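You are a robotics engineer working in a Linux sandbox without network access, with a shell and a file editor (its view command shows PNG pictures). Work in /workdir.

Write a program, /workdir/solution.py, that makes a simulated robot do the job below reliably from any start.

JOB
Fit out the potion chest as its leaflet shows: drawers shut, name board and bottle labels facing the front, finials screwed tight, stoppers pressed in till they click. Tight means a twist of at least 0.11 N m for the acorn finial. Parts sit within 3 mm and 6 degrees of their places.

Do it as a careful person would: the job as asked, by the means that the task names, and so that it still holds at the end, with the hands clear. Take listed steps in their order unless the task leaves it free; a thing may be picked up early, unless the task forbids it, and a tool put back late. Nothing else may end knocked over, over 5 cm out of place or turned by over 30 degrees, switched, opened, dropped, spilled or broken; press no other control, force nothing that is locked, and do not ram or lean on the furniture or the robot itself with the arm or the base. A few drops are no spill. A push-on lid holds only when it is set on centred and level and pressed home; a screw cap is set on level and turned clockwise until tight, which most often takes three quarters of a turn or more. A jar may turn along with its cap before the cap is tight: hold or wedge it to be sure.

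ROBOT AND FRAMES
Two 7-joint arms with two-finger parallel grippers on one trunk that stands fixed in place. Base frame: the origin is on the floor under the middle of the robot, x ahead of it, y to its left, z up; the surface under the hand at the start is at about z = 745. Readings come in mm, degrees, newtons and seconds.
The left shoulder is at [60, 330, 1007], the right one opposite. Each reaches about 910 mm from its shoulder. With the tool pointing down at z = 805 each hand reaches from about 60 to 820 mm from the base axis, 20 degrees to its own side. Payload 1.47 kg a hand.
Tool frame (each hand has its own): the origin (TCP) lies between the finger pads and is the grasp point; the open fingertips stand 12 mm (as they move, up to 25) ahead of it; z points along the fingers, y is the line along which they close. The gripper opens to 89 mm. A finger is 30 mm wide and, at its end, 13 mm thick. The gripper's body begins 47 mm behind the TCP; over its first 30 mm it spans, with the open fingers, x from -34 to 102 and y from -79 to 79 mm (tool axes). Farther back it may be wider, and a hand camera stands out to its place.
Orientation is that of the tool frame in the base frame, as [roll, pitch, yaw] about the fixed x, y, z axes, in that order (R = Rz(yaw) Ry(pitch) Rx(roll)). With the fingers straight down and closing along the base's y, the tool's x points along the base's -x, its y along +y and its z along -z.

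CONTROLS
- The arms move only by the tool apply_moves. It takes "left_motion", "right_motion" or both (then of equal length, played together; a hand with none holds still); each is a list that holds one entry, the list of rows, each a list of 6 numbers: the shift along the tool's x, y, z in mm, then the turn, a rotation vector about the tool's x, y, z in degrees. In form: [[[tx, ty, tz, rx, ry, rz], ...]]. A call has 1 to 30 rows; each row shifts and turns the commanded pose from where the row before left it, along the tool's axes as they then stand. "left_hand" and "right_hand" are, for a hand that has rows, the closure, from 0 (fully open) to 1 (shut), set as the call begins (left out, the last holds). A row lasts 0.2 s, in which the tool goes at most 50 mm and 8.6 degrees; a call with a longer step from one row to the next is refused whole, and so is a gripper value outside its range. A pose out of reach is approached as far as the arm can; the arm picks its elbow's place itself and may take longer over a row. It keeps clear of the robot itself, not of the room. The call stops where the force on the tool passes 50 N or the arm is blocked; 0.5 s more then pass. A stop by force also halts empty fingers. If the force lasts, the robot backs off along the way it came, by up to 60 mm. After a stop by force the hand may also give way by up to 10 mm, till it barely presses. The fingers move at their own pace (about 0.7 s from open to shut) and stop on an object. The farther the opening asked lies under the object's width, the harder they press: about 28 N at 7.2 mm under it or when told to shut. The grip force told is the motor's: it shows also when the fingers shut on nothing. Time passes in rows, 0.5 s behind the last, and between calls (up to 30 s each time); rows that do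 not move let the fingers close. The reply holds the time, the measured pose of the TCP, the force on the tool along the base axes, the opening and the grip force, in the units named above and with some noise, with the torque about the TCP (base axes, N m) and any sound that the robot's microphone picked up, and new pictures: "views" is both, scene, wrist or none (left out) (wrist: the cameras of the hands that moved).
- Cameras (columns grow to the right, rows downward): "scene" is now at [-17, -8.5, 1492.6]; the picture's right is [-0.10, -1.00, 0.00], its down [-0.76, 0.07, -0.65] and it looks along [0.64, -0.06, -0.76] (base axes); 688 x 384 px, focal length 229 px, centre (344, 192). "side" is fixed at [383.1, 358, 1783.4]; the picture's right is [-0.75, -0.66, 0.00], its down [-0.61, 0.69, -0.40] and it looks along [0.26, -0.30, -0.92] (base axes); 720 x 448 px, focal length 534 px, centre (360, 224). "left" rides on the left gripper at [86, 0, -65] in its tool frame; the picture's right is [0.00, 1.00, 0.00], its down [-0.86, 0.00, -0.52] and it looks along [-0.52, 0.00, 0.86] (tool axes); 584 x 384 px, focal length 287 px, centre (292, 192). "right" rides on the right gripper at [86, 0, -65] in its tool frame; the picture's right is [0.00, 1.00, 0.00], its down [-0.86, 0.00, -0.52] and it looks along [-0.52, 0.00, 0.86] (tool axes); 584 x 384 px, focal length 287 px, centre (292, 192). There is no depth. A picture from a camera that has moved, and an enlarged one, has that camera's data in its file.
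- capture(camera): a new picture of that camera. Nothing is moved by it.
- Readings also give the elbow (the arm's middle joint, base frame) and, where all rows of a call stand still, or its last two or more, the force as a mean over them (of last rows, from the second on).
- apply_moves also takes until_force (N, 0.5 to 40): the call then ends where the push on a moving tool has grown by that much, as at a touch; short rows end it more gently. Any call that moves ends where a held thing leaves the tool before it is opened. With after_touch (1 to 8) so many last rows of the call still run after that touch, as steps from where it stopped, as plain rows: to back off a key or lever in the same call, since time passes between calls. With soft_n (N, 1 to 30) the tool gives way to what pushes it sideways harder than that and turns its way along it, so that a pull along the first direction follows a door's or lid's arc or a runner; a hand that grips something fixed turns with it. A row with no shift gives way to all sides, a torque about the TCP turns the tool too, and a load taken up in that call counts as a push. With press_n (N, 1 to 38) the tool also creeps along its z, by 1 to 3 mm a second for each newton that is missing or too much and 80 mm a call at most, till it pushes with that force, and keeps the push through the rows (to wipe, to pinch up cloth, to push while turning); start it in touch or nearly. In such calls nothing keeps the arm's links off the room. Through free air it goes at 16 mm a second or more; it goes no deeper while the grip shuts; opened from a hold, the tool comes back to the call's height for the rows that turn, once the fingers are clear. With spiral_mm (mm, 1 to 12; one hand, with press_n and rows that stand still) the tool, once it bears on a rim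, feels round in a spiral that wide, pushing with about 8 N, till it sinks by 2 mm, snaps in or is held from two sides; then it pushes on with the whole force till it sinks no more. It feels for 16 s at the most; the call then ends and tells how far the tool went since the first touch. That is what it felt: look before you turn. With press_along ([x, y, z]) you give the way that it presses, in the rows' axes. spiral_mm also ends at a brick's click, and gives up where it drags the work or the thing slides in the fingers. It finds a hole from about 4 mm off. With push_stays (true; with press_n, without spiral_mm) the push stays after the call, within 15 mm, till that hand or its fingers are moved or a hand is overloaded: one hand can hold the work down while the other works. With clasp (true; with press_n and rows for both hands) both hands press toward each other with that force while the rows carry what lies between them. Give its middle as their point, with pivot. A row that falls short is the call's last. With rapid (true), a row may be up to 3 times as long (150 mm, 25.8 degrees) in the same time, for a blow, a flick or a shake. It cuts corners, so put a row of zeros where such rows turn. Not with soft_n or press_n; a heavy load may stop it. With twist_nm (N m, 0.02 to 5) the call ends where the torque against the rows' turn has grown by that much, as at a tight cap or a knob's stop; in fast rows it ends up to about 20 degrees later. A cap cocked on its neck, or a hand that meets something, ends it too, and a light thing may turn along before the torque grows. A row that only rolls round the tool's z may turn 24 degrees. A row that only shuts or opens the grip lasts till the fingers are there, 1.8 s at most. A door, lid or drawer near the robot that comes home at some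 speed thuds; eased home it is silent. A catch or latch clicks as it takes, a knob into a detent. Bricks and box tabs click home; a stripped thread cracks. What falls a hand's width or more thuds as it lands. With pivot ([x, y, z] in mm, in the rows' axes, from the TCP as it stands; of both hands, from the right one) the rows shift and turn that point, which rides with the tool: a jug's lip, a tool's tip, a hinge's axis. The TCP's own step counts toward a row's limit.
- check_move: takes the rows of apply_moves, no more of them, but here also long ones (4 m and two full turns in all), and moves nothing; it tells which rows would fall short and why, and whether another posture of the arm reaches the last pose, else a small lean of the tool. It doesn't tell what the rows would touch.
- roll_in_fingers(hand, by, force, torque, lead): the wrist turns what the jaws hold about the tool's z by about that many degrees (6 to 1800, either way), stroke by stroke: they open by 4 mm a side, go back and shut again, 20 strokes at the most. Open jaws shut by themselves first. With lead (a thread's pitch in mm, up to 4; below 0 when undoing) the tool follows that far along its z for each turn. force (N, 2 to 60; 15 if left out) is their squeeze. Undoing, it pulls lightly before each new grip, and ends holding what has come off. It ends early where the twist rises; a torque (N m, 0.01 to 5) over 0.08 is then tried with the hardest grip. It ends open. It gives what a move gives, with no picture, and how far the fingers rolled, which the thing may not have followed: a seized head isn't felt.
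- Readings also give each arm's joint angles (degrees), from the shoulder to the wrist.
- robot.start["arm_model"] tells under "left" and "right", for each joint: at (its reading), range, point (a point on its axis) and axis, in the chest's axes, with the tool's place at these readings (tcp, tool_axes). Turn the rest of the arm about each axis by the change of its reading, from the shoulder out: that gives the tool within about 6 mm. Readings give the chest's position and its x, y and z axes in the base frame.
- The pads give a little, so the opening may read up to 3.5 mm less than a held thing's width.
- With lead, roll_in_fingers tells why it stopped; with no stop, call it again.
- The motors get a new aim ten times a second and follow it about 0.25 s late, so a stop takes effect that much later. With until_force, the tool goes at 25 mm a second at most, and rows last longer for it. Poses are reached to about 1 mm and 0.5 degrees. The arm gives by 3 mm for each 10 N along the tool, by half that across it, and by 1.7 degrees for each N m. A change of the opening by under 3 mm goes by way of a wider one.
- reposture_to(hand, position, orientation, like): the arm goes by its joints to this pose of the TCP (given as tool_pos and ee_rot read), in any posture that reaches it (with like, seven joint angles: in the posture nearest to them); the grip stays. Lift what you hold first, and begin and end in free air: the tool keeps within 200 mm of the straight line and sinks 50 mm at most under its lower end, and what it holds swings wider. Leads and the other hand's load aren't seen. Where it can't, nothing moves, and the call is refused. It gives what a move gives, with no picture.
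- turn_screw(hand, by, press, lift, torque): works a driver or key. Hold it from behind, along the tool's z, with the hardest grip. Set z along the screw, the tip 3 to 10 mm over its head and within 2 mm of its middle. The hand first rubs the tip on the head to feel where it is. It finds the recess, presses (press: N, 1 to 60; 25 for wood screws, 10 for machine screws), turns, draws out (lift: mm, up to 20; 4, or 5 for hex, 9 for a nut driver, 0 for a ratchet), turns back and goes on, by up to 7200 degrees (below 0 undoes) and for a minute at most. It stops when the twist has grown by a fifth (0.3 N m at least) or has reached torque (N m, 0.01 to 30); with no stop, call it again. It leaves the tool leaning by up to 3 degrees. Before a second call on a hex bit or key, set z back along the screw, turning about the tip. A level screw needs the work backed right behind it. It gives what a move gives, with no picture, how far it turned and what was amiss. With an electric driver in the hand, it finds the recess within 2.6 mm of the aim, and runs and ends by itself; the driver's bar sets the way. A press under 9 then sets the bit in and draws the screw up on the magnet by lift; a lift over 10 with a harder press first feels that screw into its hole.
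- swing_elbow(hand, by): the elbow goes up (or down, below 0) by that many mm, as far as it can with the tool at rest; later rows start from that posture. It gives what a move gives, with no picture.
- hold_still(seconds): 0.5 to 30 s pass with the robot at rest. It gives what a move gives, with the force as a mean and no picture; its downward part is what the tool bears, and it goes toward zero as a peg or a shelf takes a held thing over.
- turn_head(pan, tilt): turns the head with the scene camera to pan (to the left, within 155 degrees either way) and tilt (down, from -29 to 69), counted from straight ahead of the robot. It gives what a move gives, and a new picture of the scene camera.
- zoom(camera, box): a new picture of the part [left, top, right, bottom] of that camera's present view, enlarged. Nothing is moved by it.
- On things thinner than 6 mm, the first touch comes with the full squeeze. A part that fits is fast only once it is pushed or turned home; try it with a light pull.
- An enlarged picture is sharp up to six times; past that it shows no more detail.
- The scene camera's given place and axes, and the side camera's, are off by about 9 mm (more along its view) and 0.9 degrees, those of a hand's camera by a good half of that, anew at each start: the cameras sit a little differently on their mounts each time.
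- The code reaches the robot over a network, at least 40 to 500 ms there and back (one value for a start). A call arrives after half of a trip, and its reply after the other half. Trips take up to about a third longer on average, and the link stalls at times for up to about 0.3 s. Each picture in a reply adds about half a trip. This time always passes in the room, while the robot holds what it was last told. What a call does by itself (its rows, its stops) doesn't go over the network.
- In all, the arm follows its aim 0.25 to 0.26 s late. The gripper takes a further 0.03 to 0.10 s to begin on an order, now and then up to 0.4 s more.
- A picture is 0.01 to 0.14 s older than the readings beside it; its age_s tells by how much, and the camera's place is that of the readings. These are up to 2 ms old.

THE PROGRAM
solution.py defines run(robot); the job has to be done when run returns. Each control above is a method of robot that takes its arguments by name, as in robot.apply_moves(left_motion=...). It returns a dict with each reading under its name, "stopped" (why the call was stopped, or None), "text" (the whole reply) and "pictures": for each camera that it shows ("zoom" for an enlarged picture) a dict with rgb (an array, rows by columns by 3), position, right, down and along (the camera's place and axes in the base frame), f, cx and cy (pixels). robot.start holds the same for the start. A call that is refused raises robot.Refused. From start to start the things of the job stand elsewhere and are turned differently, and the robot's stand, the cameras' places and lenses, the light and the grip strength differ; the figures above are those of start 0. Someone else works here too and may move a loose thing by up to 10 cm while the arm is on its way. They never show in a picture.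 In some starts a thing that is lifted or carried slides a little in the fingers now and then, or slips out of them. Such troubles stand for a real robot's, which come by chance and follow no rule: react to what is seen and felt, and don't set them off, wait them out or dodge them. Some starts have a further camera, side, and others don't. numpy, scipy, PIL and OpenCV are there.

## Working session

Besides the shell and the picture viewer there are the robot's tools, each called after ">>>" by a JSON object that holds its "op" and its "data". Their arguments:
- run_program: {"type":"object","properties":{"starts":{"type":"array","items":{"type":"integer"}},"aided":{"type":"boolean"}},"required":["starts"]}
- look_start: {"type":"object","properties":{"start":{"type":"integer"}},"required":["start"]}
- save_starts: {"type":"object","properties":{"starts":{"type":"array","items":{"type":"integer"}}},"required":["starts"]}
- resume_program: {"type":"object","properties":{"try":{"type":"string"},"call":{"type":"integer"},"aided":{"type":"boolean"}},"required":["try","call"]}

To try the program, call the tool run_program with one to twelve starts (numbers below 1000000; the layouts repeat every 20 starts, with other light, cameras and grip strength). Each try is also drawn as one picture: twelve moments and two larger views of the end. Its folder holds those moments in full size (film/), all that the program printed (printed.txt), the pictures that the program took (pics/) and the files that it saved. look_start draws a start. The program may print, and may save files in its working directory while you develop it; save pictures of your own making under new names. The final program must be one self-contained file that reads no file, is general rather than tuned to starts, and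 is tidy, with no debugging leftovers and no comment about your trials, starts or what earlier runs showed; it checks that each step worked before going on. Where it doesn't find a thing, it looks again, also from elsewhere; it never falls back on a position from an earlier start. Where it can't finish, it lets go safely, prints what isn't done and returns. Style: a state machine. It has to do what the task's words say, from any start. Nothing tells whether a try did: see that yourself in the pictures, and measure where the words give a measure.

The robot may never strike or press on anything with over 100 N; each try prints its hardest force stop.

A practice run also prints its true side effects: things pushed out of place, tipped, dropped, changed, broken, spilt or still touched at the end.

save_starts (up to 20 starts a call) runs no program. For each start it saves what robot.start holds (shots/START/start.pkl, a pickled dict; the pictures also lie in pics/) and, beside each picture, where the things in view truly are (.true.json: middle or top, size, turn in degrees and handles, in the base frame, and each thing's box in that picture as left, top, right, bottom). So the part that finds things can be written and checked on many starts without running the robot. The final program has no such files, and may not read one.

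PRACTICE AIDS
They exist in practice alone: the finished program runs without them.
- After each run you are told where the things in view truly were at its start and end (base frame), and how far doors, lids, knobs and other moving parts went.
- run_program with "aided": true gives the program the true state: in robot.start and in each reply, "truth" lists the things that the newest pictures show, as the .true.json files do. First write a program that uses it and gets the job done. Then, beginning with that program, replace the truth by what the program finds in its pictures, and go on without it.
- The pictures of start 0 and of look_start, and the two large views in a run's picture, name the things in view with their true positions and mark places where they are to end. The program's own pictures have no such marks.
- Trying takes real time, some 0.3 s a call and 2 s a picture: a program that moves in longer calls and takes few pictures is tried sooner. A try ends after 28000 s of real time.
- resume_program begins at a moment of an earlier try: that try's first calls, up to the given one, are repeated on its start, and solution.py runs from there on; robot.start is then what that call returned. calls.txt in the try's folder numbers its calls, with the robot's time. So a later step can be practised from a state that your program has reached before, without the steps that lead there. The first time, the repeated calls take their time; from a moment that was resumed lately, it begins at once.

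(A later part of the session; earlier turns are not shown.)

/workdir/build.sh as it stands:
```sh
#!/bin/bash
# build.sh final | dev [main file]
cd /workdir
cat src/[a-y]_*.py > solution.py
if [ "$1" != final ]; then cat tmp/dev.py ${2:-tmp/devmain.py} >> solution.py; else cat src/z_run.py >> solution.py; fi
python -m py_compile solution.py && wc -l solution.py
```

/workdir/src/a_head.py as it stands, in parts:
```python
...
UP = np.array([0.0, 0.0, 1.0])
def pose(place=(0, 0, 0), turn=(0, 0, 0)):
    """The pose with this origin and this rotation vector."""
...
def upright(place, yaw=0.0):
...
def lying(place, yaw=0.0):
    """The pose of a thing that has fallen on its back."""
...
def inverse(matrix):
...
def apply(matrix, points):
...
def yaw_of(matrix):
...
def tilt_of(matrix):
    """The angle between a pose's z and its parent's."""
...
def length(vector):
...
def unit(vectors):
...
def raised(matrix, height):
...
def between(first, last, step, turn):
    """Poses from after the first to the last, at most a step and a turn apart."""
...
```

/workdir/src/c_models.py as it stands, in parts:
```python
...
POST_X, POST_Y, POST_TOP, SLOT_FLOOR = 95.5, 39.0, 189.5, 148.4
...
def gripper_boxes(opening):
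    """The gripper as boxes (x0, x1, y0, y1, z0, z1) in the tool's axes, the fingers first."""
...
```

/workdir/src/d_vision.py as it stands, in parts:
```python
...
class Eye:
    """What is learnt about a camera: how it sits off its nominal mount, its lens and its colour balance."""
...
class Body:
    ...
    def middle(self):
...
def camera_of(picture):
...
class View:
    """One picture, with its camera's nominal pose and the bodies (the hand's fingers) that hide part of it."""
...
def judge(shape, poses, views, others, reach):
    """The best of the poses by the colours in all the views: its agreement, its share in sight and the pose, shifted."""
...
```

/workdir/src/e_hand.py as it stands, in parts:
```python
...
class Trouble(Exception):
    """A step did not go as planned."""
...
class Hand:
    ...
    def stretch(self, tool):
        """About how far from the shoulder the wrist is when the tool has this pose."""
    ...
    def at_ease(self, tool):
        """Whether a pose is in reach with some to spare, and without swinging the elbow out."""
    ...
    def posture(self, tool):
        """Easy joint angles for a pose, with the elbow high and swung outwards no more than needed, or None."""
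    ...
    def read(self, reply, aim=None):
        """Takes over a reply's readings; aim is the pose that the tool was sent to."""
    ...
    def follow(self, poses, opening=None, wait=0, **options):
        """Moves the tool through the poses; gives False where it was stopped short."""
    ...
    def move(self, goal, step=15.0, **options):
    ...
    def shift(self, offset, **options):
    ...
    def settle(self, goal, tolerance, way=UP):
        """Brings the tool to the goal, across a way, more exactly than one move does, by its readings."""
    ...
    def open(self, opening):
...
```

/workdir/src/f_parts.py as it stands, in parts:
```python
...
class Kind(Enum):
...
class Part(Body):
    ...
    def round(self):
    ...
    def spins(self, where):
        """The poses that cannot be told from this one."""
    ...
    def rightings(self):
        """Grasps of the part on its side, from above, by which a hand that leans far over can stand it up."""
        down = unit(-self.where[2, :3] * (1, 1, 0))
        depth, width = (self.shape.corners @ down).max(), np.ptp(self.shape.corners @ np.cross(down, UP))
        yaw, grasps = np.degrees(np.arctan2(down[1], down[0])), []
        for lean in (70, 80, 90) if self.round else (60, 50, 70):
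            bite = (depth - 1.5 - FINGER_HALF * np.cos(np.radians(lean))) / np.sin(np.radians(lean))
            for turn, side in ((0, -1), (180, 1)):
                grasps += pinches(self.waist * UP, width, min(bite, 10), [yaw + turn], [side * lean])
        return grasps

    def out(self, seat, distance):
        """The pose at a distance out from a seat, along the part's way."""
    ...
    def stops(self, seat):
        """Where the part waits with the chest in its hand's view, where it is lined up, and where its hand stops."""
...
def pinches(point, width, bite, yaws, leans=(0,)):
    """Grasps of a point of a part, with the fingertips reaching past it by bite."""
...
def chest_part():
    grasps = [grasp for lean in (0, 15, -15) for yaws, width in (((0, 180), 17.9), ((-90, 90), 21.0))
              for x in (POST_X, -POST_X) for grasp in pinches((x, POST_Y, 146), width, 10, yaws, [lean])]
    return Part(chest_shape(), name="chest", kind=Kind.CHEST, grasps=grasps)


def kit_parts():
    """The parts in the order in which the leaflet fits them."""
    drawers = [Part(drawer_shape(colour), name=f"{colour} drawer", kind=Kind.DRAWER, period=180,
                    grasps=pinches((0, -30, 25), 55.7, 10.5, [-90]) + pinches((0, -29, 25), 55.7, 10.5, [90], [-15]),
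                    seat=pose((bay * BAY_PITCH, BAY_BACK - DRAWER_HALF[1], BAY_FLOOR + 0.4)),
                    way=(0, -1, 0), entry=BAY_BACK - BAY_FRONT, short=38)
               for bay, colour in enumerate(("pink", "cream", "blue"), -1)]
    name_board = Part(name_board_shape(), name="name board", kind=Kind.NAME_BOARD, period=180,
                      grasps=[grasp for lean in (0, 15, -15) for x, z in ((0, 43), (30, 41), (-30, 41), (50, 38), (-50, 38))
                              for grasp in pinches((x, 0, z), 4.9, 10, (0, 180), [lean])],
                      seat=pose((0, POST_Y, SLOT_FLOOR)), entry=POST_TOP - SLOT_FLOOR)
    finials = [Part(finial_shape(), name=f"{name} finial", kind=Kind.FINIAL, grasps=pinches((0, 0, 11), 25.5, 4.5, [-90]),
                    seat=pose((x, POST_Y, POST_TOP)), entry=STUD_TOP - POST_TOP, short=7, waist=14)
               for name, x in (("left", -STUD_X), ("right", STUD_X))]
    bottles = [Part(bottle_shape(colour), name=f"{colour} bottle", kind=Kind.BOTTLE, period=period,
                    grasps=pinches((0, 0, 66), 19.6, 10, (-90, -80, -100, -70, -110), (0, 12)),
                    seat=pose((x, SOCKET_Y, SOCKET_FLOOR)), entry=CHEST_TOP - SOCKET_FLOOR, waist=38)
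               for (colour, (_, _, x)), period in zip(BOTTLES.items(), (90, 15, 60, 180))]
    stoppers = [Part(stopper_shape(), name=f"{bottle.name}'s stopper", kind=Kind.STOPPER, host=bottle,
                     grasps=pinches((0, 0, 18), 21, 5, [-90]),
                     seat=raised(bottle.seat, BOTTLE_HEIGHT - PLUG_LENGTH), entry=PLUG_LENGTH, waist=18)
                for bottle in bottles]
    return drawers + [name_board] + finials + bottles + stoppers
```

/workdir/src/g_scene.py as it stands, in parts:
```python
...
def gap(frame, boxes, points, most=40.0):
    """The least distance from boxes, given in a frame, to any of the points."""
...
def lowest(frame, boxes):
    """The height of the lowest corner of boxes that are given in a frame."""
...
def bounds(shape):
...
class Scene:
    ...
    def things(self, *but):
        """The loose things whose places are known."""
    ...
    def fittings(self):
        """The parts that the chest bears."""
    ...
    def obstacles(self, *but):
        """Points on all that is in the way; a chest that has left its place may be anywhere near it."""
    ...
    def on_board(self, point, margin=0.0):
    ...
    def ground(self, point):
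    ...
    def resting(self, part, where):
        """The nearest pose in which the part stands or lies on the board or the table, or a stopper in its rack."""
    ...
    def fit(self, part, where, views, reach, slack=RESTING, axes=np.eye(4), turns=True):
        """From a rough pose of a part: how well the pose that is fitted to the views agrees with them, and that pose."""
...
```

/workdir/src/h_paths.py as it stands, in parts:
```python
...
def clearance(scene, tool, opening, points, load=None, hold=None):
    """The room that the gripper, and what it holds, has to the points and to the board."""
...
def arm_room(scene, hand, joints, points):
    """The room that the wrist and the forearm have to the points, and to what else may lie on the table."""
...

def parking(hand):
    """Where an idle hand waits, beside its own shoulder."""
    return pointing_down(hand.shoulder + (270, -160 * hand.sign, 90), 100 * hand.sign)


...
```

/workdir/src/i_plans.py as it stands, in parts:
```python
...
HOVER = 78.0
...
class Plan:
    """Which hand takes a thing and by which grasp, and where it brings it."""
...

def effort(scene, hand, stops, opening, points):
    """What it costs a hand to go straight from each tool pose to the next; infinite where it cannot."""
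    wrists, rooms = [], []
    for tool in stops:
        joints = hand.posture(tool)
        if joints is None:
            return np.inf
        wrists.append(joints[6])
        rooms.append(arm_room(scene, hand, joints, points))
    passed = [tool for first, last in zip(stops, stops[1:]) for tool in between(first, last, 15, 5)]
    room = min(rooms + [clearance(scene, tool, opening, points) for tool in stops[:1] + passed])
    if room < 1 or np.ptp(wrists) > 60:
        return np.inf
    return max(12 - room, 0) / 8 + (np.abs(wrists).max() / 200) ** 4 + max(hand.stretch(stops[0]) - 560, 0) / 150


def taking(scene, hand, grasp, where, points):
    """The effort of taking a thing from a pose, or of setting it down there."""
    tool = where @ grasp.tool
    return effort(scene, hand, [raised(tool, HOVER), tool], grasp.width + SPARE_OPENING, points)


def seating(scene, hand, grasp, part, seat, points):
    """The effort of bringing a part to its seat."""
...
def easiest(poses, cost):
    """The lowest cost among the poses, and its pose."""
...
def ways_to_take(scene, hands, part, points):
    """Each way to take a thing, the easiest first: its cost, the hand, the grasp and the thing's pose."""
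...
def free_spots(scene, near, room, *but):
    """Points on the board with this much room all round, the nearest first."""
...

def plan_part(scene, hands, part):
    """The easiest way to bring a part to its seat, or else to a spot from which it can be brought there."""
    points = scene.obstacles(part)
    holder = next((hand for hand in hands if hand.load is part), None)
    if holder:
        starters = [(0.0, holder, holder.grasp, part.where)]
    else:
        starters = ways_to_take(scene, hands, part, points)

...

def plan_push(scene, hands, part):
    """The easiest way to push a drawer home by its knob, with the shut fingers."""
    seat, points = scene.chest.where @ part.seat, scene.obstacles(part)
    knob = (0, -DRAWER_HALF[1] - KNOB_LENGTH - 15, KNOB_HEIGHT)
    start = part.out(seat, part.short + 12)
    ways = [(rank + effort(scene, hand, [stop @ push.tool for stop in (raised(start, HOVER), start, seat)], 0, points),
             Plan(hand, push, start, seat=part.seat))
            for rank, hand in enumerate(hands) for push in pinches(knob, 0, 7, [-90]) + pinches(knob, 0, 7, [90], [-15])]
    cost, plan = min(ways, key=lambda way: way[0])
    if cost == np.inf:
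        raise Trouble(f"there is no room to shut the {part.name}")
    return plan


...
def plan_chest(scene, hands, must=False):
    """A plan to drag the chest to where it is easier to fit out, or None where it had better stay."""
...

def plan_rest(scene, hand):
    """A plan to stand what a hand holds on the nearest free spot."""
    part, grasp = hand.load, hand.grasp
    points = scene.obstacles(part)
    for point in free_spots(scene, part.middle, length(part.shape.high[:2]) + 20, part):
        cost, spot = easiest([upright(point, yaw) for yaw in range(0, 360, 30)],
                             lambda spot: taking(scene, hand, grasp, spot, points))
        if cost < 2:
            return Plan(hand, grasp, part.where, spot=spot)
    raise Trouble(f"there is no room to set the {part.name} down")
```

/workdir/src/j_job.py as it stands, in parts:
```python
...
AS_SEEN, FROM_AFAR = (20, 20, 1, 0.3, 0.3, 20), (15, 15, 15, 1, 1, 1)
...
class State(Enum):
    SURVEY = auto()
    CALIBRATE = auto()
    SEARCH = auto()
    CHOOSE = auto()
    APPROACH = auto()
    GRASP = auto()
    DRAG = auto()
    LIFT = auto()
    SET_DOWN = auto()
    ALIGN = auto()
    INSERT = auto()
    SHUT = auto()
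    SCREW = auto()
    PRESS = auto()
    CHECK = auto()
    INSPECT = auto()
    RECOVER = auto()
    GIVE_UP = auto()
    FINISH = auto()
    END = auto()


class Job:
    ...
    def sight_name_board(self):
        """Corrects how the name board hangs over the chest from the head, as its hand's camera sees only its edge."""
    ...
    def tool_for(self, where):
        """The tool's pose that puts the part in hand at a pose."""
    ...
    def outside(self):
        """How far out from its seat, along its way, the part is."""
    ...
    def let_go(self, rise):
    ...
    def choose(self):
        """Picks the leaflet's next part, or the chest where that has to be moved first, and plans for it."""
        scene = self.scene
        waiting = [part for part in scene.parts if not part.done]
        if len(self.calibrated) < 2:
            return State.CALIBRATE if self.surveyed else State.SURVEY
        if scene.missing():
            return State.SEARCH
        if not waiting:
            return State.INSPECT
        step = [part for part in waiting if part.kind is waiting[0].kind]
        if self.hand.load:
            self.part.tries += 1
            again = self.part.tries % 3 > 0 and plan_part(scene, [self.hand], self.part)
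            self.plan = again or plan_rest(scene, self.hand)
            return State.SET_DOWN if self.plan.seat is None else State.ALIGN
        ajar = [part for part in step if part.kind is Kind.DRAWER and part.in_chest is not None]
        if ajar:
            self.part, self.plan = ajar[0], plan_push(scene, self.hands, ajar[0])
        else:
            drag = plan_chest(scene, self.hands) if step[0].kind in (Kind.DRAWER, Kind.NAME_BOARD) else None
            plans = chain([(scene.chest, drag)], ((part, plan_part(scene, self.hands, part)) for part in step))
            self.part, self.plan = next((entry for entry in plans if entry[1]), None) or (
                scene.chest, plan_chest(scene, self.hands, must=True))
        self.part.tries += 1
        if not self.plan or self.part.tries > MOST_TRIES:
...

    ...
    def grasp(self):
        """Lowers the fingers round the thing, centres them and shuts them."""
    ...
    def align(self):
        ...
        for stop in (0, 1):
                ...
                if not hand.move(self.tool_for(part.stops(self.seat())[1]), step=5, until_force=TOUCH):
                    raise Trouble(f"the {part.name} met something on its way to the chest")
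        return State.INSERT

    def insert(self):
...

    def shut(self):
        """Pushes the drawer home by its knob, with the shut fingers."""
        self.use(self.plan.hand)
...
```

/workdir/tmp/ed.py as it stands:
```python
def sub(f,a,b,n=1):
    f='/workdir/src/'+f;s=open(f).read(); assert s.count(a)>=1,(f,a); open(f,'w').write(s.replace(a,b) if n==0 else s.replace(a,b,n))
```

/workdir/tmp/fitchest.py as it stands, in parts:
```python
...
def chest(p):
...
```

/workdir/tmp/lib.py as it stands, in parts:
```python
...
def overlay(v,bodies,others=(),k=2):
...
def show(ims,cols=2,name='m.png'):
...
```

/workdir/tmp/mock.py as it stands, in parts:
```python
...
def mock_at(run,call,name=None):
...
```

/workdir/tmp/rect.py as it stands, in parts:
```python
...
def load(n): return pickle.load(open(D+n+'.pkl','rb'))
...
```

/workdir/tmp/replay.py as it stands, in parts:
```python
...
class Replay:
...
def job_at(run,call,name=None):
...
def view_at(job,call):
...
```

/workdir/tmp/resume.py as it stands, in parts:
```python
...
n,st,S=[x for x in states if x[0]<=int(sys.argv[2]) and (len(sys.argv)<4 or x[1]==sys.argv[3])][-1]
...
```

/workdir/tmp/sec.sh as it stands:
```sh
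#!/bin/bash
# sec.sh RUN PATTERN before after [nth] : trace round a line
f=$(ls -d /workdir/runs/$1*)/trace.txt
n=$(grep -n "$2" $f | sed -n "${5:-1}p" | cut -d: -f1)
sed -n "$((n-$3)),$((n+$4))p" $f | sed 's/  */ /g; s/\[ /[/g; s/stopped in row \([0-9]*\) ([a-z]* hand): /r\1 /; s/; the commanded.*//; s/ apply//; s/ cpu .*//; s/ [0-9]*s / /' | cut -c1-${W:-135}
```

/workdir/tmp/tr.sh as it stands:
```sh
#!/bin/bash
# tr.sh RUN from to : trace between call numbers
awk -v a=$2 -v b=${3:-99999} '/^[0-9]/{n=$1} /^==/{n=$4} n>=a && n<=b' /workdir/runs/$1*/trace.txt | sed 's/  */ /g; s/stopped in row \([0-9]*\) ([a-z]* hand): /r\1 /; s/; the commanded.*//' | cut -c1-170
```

View /workdir/runs/029_start46/film.png

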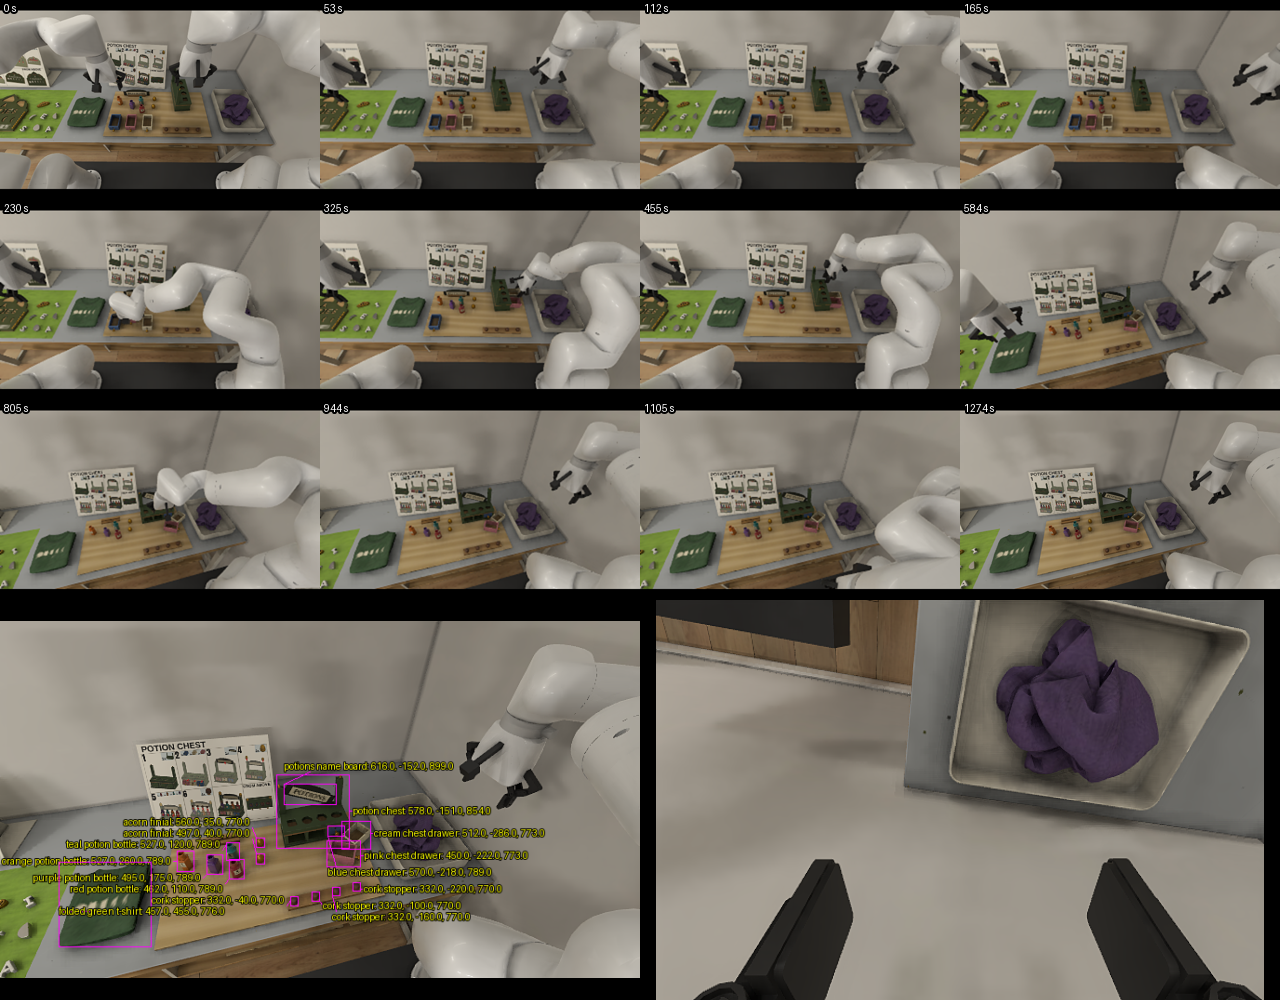

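```bash
cd /workdir; tmp/tr.sh 029 245 300 | grep -v "J7 -8[0-9.]* $" | sed 's/apply r//; s/w 4.8 J7//' | cut -c1-100 | head -24; cd tmp; cat > t19.py <<'E'
from replay import *
R=Replay('029')
for i,(n,kw,r) in enumerate(R.log):
    if isinstance(r,dict) and r.get('pictures') and i<290:
        print(i+1,n,[(t['name'][:9],t['centre'],t['yaw'],t.get('tilt')) for t in r.get('truth',[]) if t['name'].startswith('potion')])
job,st=job_at('029',227,'INSERT');p=R.log[226][2]['pictures']['zoom'];v=View(p,camera_of(p),Eye(),[]);print(v.eye.gain)
sc=job.scene;ch=sc.chest;seen=judge(ch.shape,[ch.where],[v],(),50)[2]
for r in(12,4,2): v.nominal=ch.where@inverse(seen)@v.nominal;s,seen=sc.fit(ch,ch.where,[v],r,FROM_AFAR,turns=False)
a=overlay(v,[ch,sc.parts[3]],k=2)[60:660,330:1030];h=view_at(job,225);b=overlay(h,[ch,sc.parts[3]],k=2)[:600,230:930];show([a,b])
E
python t19.py
```

```text
249 550s  [ 625.6 -197.2 989.9] F [-0.1 -1.3 -0.5]  -83.6 4.0 ['r8 TOUCH
250 553s  [ 626. -198.8 975.4] F [-0.3 -1.6 0.5]  -83.6 4.0 ['r12 TOUCH
251 555s  [ 625.6 -197.7 968.4] F [ 0.1 -0.3 -0.6]  -83.5 4.0 ['r8 TOUCH
252 558s  [ 625.7 -196.9 954.8] F [ 0. -1.2 1.9]  -83.7 4.0 
== CHECK call 254 name board right cpu 9
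256 565s repos r [ 584.4 -142.9 1022.8] F [ 0.3 -0.2 -0.3] w 88.7 J7 -153.0 
257 capture right 
 fit chest 1.48 [ 0.37 -0.94 0.19] [ 0.04 -0.08 0.03] @ [ 583.56 -149.15 854.71] -85.9
 fit chest 1.48 [ 0.37 -0.93 0.19] [ 0.04 -0.08 0.03] @ [ 583.56 -149.16 854.71] -85.9
 fit name board -0.14 [-0.05 0.04 -0.57] [ 0.08 0.06 179.03] @ [ 621.24 -146.32 930.96] 93.1
 fit name board -0.17 [ 4.94 -4.23 4.23] [ -1.95 2.26 177.89] @ [ 616.61 -150.08 935.91] 92.1
 TROUBLE the name board is not in the chest
== RECOVER call 257 name board right cpu 10
== CHOOSE call 257 name board right cpu 10
== SEARCH call 257 name board right cpu 10
258 568s  [ 584.9 -143.2 1023. ] F [ 0.2 -0.1 0.1] w 88.7 J7 -152.9 
259 569s repos r [ 504.1 -141.1 1098.8] F [-0.4 -0.5 -0.2] w 88.7 J7 -150.3 
260 capture right 
 fit name board 0.54 [2.68 2.66 0. ] [ 0. 0. -3.76] @ [ 741.64 -180.18 773.91] -123.8
261 573s  [ 504.5 -141.2 1098.5] F [-0.7 -0.5 0.7] w 88.7 J7 -150.3 
262 576s repos r [351.9 9.5 945.9] F [0.3 0.5 0. ] w 88.7 J7 -115.4 
263 capture right 
264 579s repos r [ 449.1 -278.2 1025.4] F [-0.4 -0.4 -0.4] w 88.7 J7 -122.6 
265 581s repos r [ 331. -490. 1096.9] F [-0.3 -0.3 0. ] w 88.7 J7 -130.4 
220 apply_moves [('potion ch', [584.0, -150.0, 854.0], -86.0, 0), ('potions n', [623.0, -147.0, 994.0], -86.0, 4)]
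221 turn_head [('potion ch', [584.0, -150.0, 854.0], -86.0, 0), ('potions n', [623.0, -147.0, 993.0], -86.0, 4)]
222 zoom [('potion ch', [584.0, -150.0, 854.0], -86.0, 0), ('potions n', [623.0, -147.0, 993.0], -86.0, 4)]
225 apply_moves [('potion ch', [584.0, -150.0, 854.0], -86.0, 0), ('potions n', [623.0, -147.0, 975.0], -86.0, 0)]
226 turn_head [('potion ch', [584.0, -150.0, 854.0], -86.0, 0), ('potions n', [623.0, -147.0, 975.0], -86.0, 0)]
227 zoom [('potion ch', [584.0, -150.0, 854.0], -86.0, 0), ('potions n', [623.0, -147.0, 975.0], -86.0, 0)]
257 apply_moves [('potion ch', [584.0, -149.0, 854.0], -86.0, 0), ('potions n', [623.0, -148.0, 899.0], -86.0, 29)]
260 apply_moves [('potion ch', [584.0, -149.0, 854.0], -86.0, 0), ('potions n', [623.0, -148.0, 899.0], -86.0, 29)]
263 apply_moves [('potion ch', [584.0, -149.0, 854.0], -86.0, 0), ('potions n', [623.0, -148.0, 899.0], -86.0, 29)]
269 apply_moves [('potion ch', [584.0, -149.0, 854.0], -86.0, 0), ('potions n', [623.0, -148.0, 899.0], -86.0, 29)]
275 apply_moves [('potion ch', [584.0, -149.0, 854.0], -86.0, 0), ('potions n', [623.0, -148.0, 899.0], -86.0, 29)]
280 apply_moves [('potion ch', [584.0, -149.0, 854.0], -86.0, 0), ('potions n', [623.0, -148.0, 899.0], -86.0, 29)]
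285 apply_moves [('potion ch', [584.0, -149.0, 854.0], -86.0, 0), ('potions n', [623.0, -148.0, 899.0], -86.0, 29)]
290 apply_moves [('potion ch', [584.0, -149.0, 854.0], -86.0, 0), ('potions n', [623.0, -148.0, 899.0], -86.0, 29)]
[1.19 1.24 1.21]
```

View /workdir/tmp/m.png

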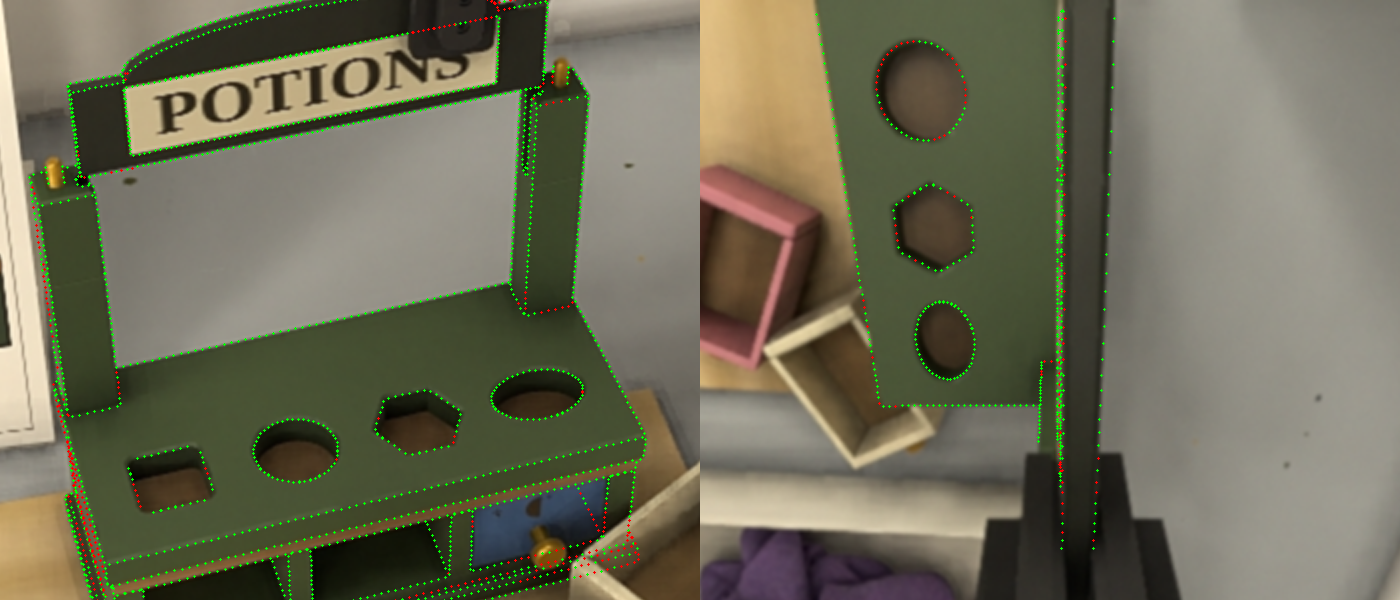

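```bash
cd /workdir/tmp; python - <<'E'
from ed import sub
f='j_job.py'
sub(f,'    INSERT = auto()\n','    INSERT = auto()\n    SLOT = auto()\n')
sub(f,'''                    raise Trouble(f"the {part.name} met something on its way to the chest")
        return State.INSERT
''','''                    raise Trouble(f"the {part.name} met something on its way to the chest")
        return State.SLOT if part.kind is Kind.NAME_BOARD else State.INSERT
''')
sub(f,'''    def shut(self):
        """Pushes the drawer''','''    def slot(self):
        """Lowers the name board between the posts, swaying it at first so that both of its ends find their slots."""
        hand, part, seat = self.hand, self.part, self.seat()

        def higher_end():
            """An end that rests on a post only tips the board in the fingers, so this is seen rather than felt."""
            self.sight_name_board()
            return apply(inverse(seat) @ part.where, [(-85, 0, 0), (85, 0, 0)])[:, 2].max()

        for sway in (1.4, 2.0, 2.6, 2.0):
            hand.settle(self.tool_for(part.out(seat, part.entry + 2)), 0.45)
            hand.follow([self.tool_for(part.out(seat, part.entry) @ step) for step in swaying(sway)], until_force=10)
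            if higher_end() < part.entry - 3:
                break
            hand.shift(10 * UP)
        else:
            raise Trouble("the name board does not go into its slots")
        for _ in range(4):
            hand.move(self.tool_for(part.out(seat, self.outside())), step=1.5)
            hand.move(self.tool_for(part.out(seat, -2)), step=1.5, until_force=7)
            if higher_end() < 4:
                part.in_chest = inverse(self.scene.chest.where) @ part.where
                self.let_go(HOVER)
                return State.CHECK
        raise Trouble("the name board sticks on its way in")

    def shut(self):
        """Pushes the drawer''')
sub('h_paths.py','''def parking(hand):''','''def swaying(sway):
    """Poses of the name board that sink past the posts' tops while each of its ends sways to a beat of its own."""
    beats = np.arange(1, 61)
    width = sway * np.interp(beats, (0, 35, 54, 60), (0.2, 1, 1, 0))
    along, left, right = 0.6 * width * np.sin(0.45 * beats), width * np.sin(0.7 * beats), width * np.sin(0.95 * beats)
    return [upright((x, (first + last) / 2, 1.5 - 0.15 * beat), np.degrees((last - first) / (2 * POST_X)))
            for beat, x, first, last in zip(beats, along, left, right)]


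def parking(hand):''')
E
cd ..; UNTIL=1 python tmp/resume.py 026_start46 216 ALIGN
```

```text
2130 solution.py
resume 026_start46 call 216 ALIGN
```

>>> {"op": "resume_program", "data": {"try": "026_start46", "call": 216, "aided": true}}

```text
start 46: the program ran to its end; ended at 561 s after 25 calls; force stops 0; side effects: none; picture: runs/030_start46/film.png
truly, at the start (base frame, mm): potion chest middle [580.0, -139.0, 854.0], turned 5.0 degrees; pink chest drawer middle [369.0, 165.0, 773.0], turned -90.0 degrees; cream chest drawer middle [369.0, 70.0, 773.0], turned -90.0 degrees; blue chest drawer middle [369.0, 260.0, 773.0], turned -90.0 degrees; potions name board middle [602.0, 160.0, 783.0], turned -90.0 degrees; purple potion bottle middle [495.0, 175.0, 789.0], turned 68.0 degrees; teal potion bottle middle [527.0, 120.0, 789.0], turned -120.0 degrees; orange potion bottle middle [527.0, 260.0, 789.0], turned -105.0 degrees; red potion bottle middle [462.0, 110.0, 789.0], turned -70.0 degrees; acorn finial middle [497.0, 40.0, 770.0], turned 90.0 degrees; acorn finial middle [560.0, 35.0, 770.0], turned -4.0 degrees; cork stopper middle [332.0, -40.0, 770.0], turned 90.0 degrees; cork stopper middle [332.0, -100.0, 770.0], turned 90.0 degrees; cork stopper middle [332.0, -160.0, 770.0], turned 90.0 degrees; cork stopper middle [332.0, -220.0, 770.0], turned 90.0 degrees; folded green t-shirt middle [457.0, 455.0, 776.0], turned -89.0 degrees
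truly, at the end (base frame, mm): potion chest middle [585.0, -150.0, 854.0], turned -86.0 degrees; pink chest drawer middle [455.0, -223.0, 773.0], turned -23.0 degrees; cream chest drawer middle [521.0, -282.0, 773.0], turned 30.0 degrees; blue chest drawer middle [581.0, -217.0, 789.0], turned -86.0 degrees; potions name board middle [623.0, -147.0, 931.0], turned -86.0 degrees; purple potion bottle middle [495.0, 175.0, 789.0], turned 68.0 degrees; teal potion bottle middle [527.0, 120.0, 789.0], turned -120.0 degrees; orange potion bottle middle [527.0, 260.0, 789.0], turned -105.0 degrees; red potion bottle middle [462.0, 110.0, 789.0], turned -70.0 degrees; acorn finial middle [497.0, 40.0, 770.0], turned 90.0 degrees; acorn finial middle [560.0, 35.0, 770.0], turned -4.0 degrees; cork stopper middle [332.0, -40.0, 770.0], turned 90.0 degrees; cork stopper middle [332.0, -100.0, 770.0], turned 90.0 degrees; cork stopper middle [332.0, -160.0, 770.0], turned 90.0 degrees; cork stopper middle [332.0, -220.0, 770.0], turned 90.0 degrees; chest project board middle [467.0, 10.0, 755.0], turned -90.0 degrees
real 74 cpu 10 sim 561 calls 241
```

```bash
cd /workdir; r=$(ls runs | tail -1); tmp/tr.sh $r 227 300 | grep -v "fit chest\|capture scene\|turn_" | sed 's/apply r//; s/w 4.8 J7//' | cut -c1-110 | head -40
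```

```text
 fit name board 1.42 [-0.33 -0. 0.38] [ 0.01 -0.04 0. ] @ [ 622.19 -145.19 977.52] -86.2
 hold [ 0.33 0. -0.38] [-0.01 -0.04 -0. ] true-est [-1.87 0.67 2.51] 0 0
 fit name board 1.21 [ 0. -0.03 -0. ] [-0.04 -0. -0.02] @ [ 622.16 -145.19 977.52] -86.2
 hold [ 0. -0.03 0. ] [ 0.04 -0. 0.02] true-est [-1.87 0.71 2.51] 0 0
== SLOT call 227 name board right cpu 8
228 529s  [ 626.8 -197. 996.5] F [-0.1 0.5 -0.9]  -81.0 
229 535s  [ 626.3 -197.8 991.9] F [-1.7 -0.3 -0.8] w 5.3 J7 -80.7 10 
230 542s  [ 626.5 -197.7 986.7] F [-0.2 0.2 -1.2] w 5.3 J7 -80.7 10 
 fit name board 1.42 [ 0.06 0. -0.05] [ 0.01 -0.17 0. ] @ [ 622.66 -146.07 965. ] -86.2
 hold [-0.06 0. 0.05] [-0.01 -0.17 -0. ] true-est [-1.95 0.21 2. ] 0 0
233 544s  [ 626.4 -197.6 987.1] F [-0.6 0.3 -0.5] w 5.0 J7 -81.0 
234 550s  [ 627.2 -197. 954.9] F [-2.6 -0.7 4.9] w 5.4 J7 -80.8 7 
 fit name board 1.34 [ 0.34 0.01 -1.37] [ 0.01 -0.03 -0. ] @ [ 623.37 -145.64 932.01] -86.1
 hold [-0.35 0. 1.37] [-0.01 -0.03 -0. ] true-est [-1.4 0.54 1.01] 0 0
237 554s  [ 626.5 -197.1 954.8] F [-0.3 0.1 0.4] w 15.0 J7 -80.8 
238 556s  [ 625.7 -197.3 1029.3] F [-0.9 0.5 -0.3] w 15.0 J7 -80.7 
== CHECK call 238 name board right cpu 10
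239 558s  [ 625.8 -197.2 1029.4] F [ 0.3 -0.3 -0.4] w 88.8 J7 -80.7 
240 560s repos r [ 586.2 -144.7 1022.9] F [ 0.5 -0.5 -0.5] w 88.8 J7 -152.6 
241 capture right 
 fit name board 1.62 [-0.01 0.28 0.34] [ 0.67 -0.05 -0.02] @ [ 621.79 -146.71 931.96] -86.0
 fit name board 1.60 [-0.28 -0.84 0.79] [ 1.11 -0.32 -0.29] @ [ 621.56 -146.57 932.23] -86.3
```

```bash
cd /workdir/tmp
cat > t20.py <<'E'
from mock import *
rng=np.random.default_rng(int(sys.argv[1]));res={}
for run in ('026_start43','026_start47','026_start51','026_start54','026_start58'):
    St=pickle.load(open(f'/workdir/runs/{run}/states.pkl','rb'))
    for idx in (6,8,10,12):
        n=[n for n,st,S in St if st=='APPROACH' and S['part']==idx][0]
        job,st=mock_at(run,n,'APPROACH');sc=job.scene;p=job.part;home=p.where.copy()
        for k in range(2):
            for _ in range(100):
                q=home[:3,3]+(sc.chest.middle-home[:3,3])*rng.uniform(0,.8)+rng.normal(0,50,3)
                p.where=sc.resting(p,lying(q,rng.uniform(0,360)))
                if sc.on_board(p.middle) and gap(p.where,bounds(p.shape),sc.obstacles(p))>12: break
            t=time.time();w=ways_to_take(sc,job.hands,p,sc.obstacles(p));pl=plan_part(sc,job.hands,p)
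            print(run[-2:],p.kind.name[:4],p.middle[:2].round(),round(yaw_of(p.where)),'gap',round(gap(p.where,bounds(p.shape),sc.obstacles(p))),'ways',len(w),pl and (pl.hand.side[0],round(180-tilt_of(pl.grasp.tool)),'seat' if pl.seat is not None else 'spot'),f'{time.time()-t:.0f}s',flush=True)
E
timeout 550 python t20.py 0
```

```text
43 FINI [ 539. -171.] 152 gap 17 ways 0 None 1s
43 FINI [590. -86.] 19 gap 16 ways 12 ('r', 90, 'seat') 2s
43 BOTT [ 530. -173.] -98 gap 15 ways 0 None 1s
43 BOTT [ 442. -120.] 96 gap 40 ways 10 ('r', 60, 'spot') 3s
43 BOTT [517. -82.] 93 gap 36 ways 10 ('r', 60, 'spot') 5s
43 BOTT [ 495. -166.] -149 gap 20 ways 0 None 1s
43 STOP [ 387. -348.] 149 gap 16 ways 0 None 1s
43 STOP [ 474. -294.] -107 gap 40 ways 1 None 64s
47 FINI [ 441. -136.] 111 gap 40 ways 11 ('r', 90, 'seat') 1s
47 FINI [ 539. -119.] 70 gap 27 ways 12 ('r', 90, 'seat') 2s
47 BOTT [489.  58.] 115 gap 28 ways 0 None 1s
47 BOTT [ 591. -110.] -143 gap 15 ways 0 None 1s
47 BOTT [ 503. -126.] -177 gap 39 ways 0 None 1s
47 BOTT [ 481. -168.] -72 gap 31 ways 0 None 1s
47 STOP [ 433. -145.] -2 gap 40 ways 12 ('l', 70, 'seat') 3s
47 STOP [ 416. -215.] 31 gap 40 ways 12 ('l', 70, 'seat') 3s
51 FINI [500. -62.] 50 gap 25 ways 0 None 1s
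51 FINI [ 367. -142.] 171 gap 40 ways 12 ('r', 90, 'seat') 2s
51 BOTT [426. -72.] 101 gap 30 ways 10 ('r', 60, 'spot') 4s
51 BOTT [494. -65.] -117 gap 13 ways 0 None 1s
51 BOTT [390. -81.] -176 gap 40 ways 4 None 178s
```

```bash
cd /workdir; for r in 52 58; do W=150 tmp/sec.sh 026_start$r "slipped" 5 0; done; grep -h "slid\|held" runs/02[56]*/trace.txt | grep -v TROUBLE | cut -c1-20,100-250 | head
```

```text
373 r [566.4 158.8 834.9] F [-0.2 0.3 0.2] w 43.2 J7 -110.4 
374 r [566.3 158.6 834.7] F [-0.3 0.3 -0.3] w 19.1 J7 -110.4 
== LIFT call 374 orange bottle right
375 r [566.9 159.3 913.2] F [-0.1 -0.5 -1.2] w 11.7 J7 -112.4 12 
376 capture right r1 the held thing left the tool
 TROUBLE the orange bottle slipped out of the fingers
 fit teal bottle 1.44 [0.11 0.26 0.05] [0.26 0.43 -1.66] @ [585.58 151.63 866.52] -121.9
 fit teal bottle 1.44 [0.15 0.11 0.24] [0.63 0.78 -1.48] @ [585.44 151.67 866.71] -121.7
 hold [-0.24 -0.15 0. ] [-0.03 -0.33 1.7 ] true-est [0.56 0.14 -0.61] 1 1
== ALIGN call 355 teal bottle left
356 repos l [555. 173.9 992.9] F [0.7 -0.5 -0.2] w 0.0 J7 -161.6 ['heard: thud', 'stops so far: 2, the hardest at 50 N', 'stopped (left hand): the hel
 TROUBLE the teal bottle slipped out of the fingers
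376 capture right  sis now the measured one
356 1042s repos l [5 far: 2, the hardest at 50 N', 'stopped (left hand): the held thing left the tool; the commanded pose ']
```

```bash
cd /workdir/tmp; python - <<'E'
from ed import sub
f='i_plans.py'
s=open('/workdir/src/'+f).read();a=s.index('def effort(');b=s.index('def taking(')
s=s[:a]+'''def effort(scene, hand, stops, opening, points):
    """What it costs a hand to go straight from each tool pose to the next; infinite where it cannot."""
    wrists, room = [], np.inf
    for tool in stops[::-1]:
        room = min(room, clearance(scene, tool, opening, points))
        joints = hand.posture(tool) if room >= 1 else None
        if joints is None:
            return np.inf
        wrists.append(joints[6])
        room = min(room, arm_room(scene, hand, joints, points))
    passed = [tool for first, last in zip(stops, stops[1:]) for tool in between(first, last, 15, 5)[:-1]]
    room = min([room] + [clearance(scene, tool, opening, points) for tool in passed])
    if room < 1 or np.ptp(wrists) > 60:
        return np.inf
    return max(12 - room, 0) / 8 + (np.abs(wrists).max() / 200) ** 4 + max(hand.stretch(stops[0]) - 560, 0) / 150


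'''+s[b:]
a=s.index('def plan_part(');b=s.index('def plan_push(')
s=s[:a]+'''def plan_relay(scene, part, starters, finishers, rest, near):
    """A plan to put a part, as it rests at a pose, on a free spot near a point, where one of the finishers can take it."""
    points, middle = scene.obstacles(part), apply(rest, part.shape.middle)
    rest = pose(-np.r_[middle[:2], scene.ground(middle)]) @ rest
    radius = np.linalg.norm(apply(rest, part.shape.corners)[:, :2], axis=1).max()

    def can(hand, grasp, where):
        return hand.at_ease(raised(where @ grasp.tool, HOVER)) and taking(scene, hand, grasp, where, points) < 2.5

    for point, yaw in product(free_spots(scene, near, radius + 30, part)[:120:2], range(0, 360, 30)):
        spot = upright(point, yaw) @ rest
        if any(can(hand, grasp, spin) for hand, grasp in finishers for spin in part.spins(spot)):
            for _, hand, grasp, where in starters[:12]:
                if can(hand, grasp, spot):
                    return Plan(hand, grasp, where, spot=spot)
    return None


def plan_part(scene, hands, part):
    """The easiest way to bring a part to its seat, or else to a spot from which it can be brought there."""
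    points = scene.obstacles(part)
    holder = next((hand for hand in hands if hand.load is part), None)
    starters = [(0.0, holder, holder.grasp, part.where)] if holder else ways_to_take(scene, hands, part, points)

    @lru_cache(maxsize=None)
    def seat_by(hand, grasp):
        if grasp.sideways and not part.round:
            return np.inf, None
        return easiest(part.seats, lambda seat: seating(scene, hand, grasp, part, seat, points))

    def stands(grasp):
        """Whether the gripper stays clear of the board as it stands the part up."""
        return lowest(grasp.tool, gripper_boxes(grasp.width)) > 1

    direct = [(first + second, Plan(hand, grasp, where, seat=seat)) for first, hand, grasp, where in starters
              for second, seat in [seat_by(hand, grasp)] if second < np.inf]
    if direct or not starters:
        return min(direct, key=lambda entry: entry[0], default=(0, None))[1]

    standers = [starter for starter in starters if stands(starter[2])]
    finishers = [(hand, grasp) for grasp in part.grasps for hand in hands if seat_by(hand, grasp)[0] < np.inf][:4]
    plan = standers and plan_relay(scene, part, standers, finishers, upright(scene.board.middle), scene.chest.middle)
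    if plan or not part.fallen:
        return plan or None
    finishers = [(hand, grasp) for grasp in part.rightings() for hand in hands
                 if (seat_by(hand, grasp)[0] < np.inf if part.round else stands(grasp))][:4]
    return plan_relay(scene, part, starters, finishers, scene.resting(part, part.where), part.middle)


def plan_aside(scene, hands, part):
    """The nearest loose thing that can be moved out of a part's way, and the plan for that."""
    loose = [other for other in scene.things(part, scene.chest, *scene.fittings()) if other.kind is not Kind.NAME_BOARD]
    for other in sorted(loose, key=lambda other: length(other.middle - part.middle)):
        if length(other.middle - part.middle) < 130:
            starters = ways_to_take(scene, hands, other, scene.obstacles(other))
            away = part.middle + 220 * unit(scene.board.middle - part.middle)
            plan = plan_relay(scene, other, starters, [starter[1:3] for starter in starters[:2]],
                              scene.resting(other, other.where), away)
            if plan:
                return other, plan
    return part, None


'''+s[b:]
open('/workdir/src/'+f,'w').write(s)
sub('f_parts.py','(70, 80, 90) if self.round else (60, 50, 70)','(80, 70, 90, 60) if self.round else (60, 50, 70, 90)')
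sub('f_parts.py','short=7, waist=14','short=7, waist=17')
sub('f_parts.py','''    grasps = [grasp for lean in (0, 15, -15) for yaws, width in (((0, 180), 17.9), ((-90, 90), 21.0))
              for x in (POST_X, -POST_X) for grasp in pinches((x, POST_Y, 146), width, 10, yaws, [lean])]''','''    grasps = [grasp for lean in (0, 15, -15, 50, -50) for yaws, width in (((0, 180), 17.9), ((-90, 90), 21.0))
              for x in (POST_X, -POST_X) for grasp in pinches((x, POST_Y, 146 - abs(lean) / 3), width, 10, yaws, [lean])]''')
f='j_job.py'
sub(f,'''            self.part, self.plan = next((entry for entry in plans if entry[1]), None) or (
                scene.chest, plan_chest(scene, self.hands, must=True))
''','''            self.part, self.plan = next((entry for entry in plans if entry[1]), None) or make_room(scene, self.hands, step[0])
''')
sub('i_plans.py','''def plan_rest(''','''def make_room(scene, hands, part):
    """For a part that cannot be fitted as things stand: what to move, the chest or a neighbour, and the plan for that."""
    free_of_chest = ways_to_take(scene, hands, part, scene.obstacles(part, scene.chest, *scene.fittings()))
    drag = free_of_chest and plan_chest(scene, hands, must=True)
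    return (scene.chest, drag) if drag else plan_aside(scene, hands, part)


def plan_rest(''')
s=open('t20.py').read().replace("t=time.time();w=","t=time.time();w=").replace("print(run","x=pl or make_room(sc,job.hands,p)\n            print(run").replace("pl and (pl.hand.side[0],round(180-tilt_of(pl.grasp.tool)),'seat' if pl.seat is not None else 'spot')","(pl.hand.side[0],round(180-tilt_of(pl.grasp.tool)),'seat' if pl.seat is not None else f'spot{tilt_of(pl.spot):.0f}') if pl else (x[0].name,x[1] and x[1].spot[:2,3].round())").replace("(sc.chest.middle-home[:3,3])*rng.uniform(0,.8)+rng.normal(0,50,3)","rng.normal(0,45,3)").replace(">12: break",">5: break")
open('t20.py','w').write(s)
E
(timeout 560 python t20.py 0 > a.txt 2>&1); cat a.txt
```

```text
43 FINI [ 576. -101.] 6 gap 33 ways 10 ('r', 90, 'seat') 1s
43 FINI [564. -97.] -97 gap 36 ways 7 ('r', 90, 'seat') 1s
43 BOTT [389. -27.] 63 gap 21 ways 14 ('r', 60, 'spot0') 1s
43 BOTT [484. -78.] 152 gap 6 ways 0 ('red bottle', array([ 410., -245.])) 1s
43 BOTT [482.  -4.] -127 gap 40 ways 13 ('r', 60, 'spot0') 2s
43 BOTT [505.  -5.] -7 gap 40 ways 14 ('r', 60, 'spot0') 2s
43 STOP [ 403. -199.] 86 gap 38 ways 16 ('r', 70, 'seat') 3s
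43 STOP [ 381. -273.] -2 gap 16 ways 0 ("orange bottle's stopper", array([506., -83.])) 1s
47 FINI [546. -65.] 179 gap 24 ways 9 ('r', 90, 'seat') 1s
47 FINI [ 601. -120.] -96 gap 20 ways 0 ('chest', array([ 552., -299.])) 4s
47 BOTT [511.  15.] -98 gap 6 ways 12 ('r', 60, 'spot0') 1s
47 BOTT [521.  -7.] -10 gap 21 ways 6 ('l', 70, 'spot90') 1s
47 BOTT [441. -38.] 84 gap 40 ways 14 ('r', 60, 'spot0') 1s
47 BOTT [500.  -5.] -166 gap 40 ways 13 ('r', 60, 'spot0') 1s
47 STOP [ 384. -221.] -96 gap 24 ways 13 ('r', 80, 'seat') 2s
47 STOP [ 390. -141.] 155 gap 25 ways 16 ('r', 80, 'seat') 2s
51 FINI [518. -25.] 16 gap 7 ways 0 ('teal bottle', array([ 354., -158.])) 1s
51 FINI [520. -60.] 4 gap 30 ways 8 ('r', 80, 'seat') 1s
51 BOTT [403.  56.] 99 gap 21 ways 0 ('red bottle', array([ 414., -158.])) 1s
51 BOTT [484. -27.] 176 gap 31 ways 4 ('r', 90, 'spot90') 1s
51 BOTT [397. -15.] 97 gap 40 ways 14 ('r', 60, 'spot0') 1s
51 BOTT [461. -20.] 124 gap 34 ways 6 ('r', 90, 'spot90') 16s
51 STOP [ 362. -223.] -43 gap 40 ways 11 ('l', 80, 'seat') 2s
51 STOP [ 326. -245.] -27 gap 14 ways 4 ('l', 60, 'seat') 1s
54 FINI [531. -49.] -7 gap 33 ways 6 ('r', 90, 'seat') 1s
54 FINI [564. -30.] -8 gap 7 ways 0 ('teal bottle', array([ 356., -110.])) 1s
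54 BOTT [500.  31.] 23 gap 9 ways 8 ('r', 90, 'spot90') 1s
54 BOTT [481. 106.] -46 gap 8 ways 0 ('orange bottle', array([ 416., -110.])) 1s
54 BOTT [404.  55.] -30 gap 40 ways 13 ('r', 60, 'spot0') 1s
54 BOTT [447.  -3.] -47 gap 40 ways 14 ('r', 60, 'spot0') 2s
54 STOP [ 324. -184.] 66 gap 10 ways 0 ("red bottle's stopper", array([476., -30.])) 1s
54 STOP [ 335. -264.] 23 gap 22 ways 16 ('l', 80, 'seat') 3s
58 FINI [602.  59.] 130 gap 25 ways 0 ('chest', array([ 593., -117.])) 4s
58 FINI [631. 107.] 50 gap 15 ways 0 ('teal bottle', array([464.,   4.])) 1s
58 BOTT [551.  58.] -179 gap 7 ways 0 ('red bottle', array([445.,  44.])) 18s
58 BOTT [621. 104.] -155 gap 18 ways 2 ('l', 90, 'spot90') 1s
58 BOTT [383. 114.] 171 gap 6 ways 14 ('r', 60, 'spot0') 1s
58 BOTT [467. 201.] 44 gap 40 ways 13 ('r', 60, 'spot0') 2s
58 STOP [443. -24.] -1 gap 26 ways 0 ("orange bottle's stopper", array([605., 123.])) 49s
58 STOP [447. -63.] -109 gap 25 ways 4 ('r', 80, 'seat') 1s
```

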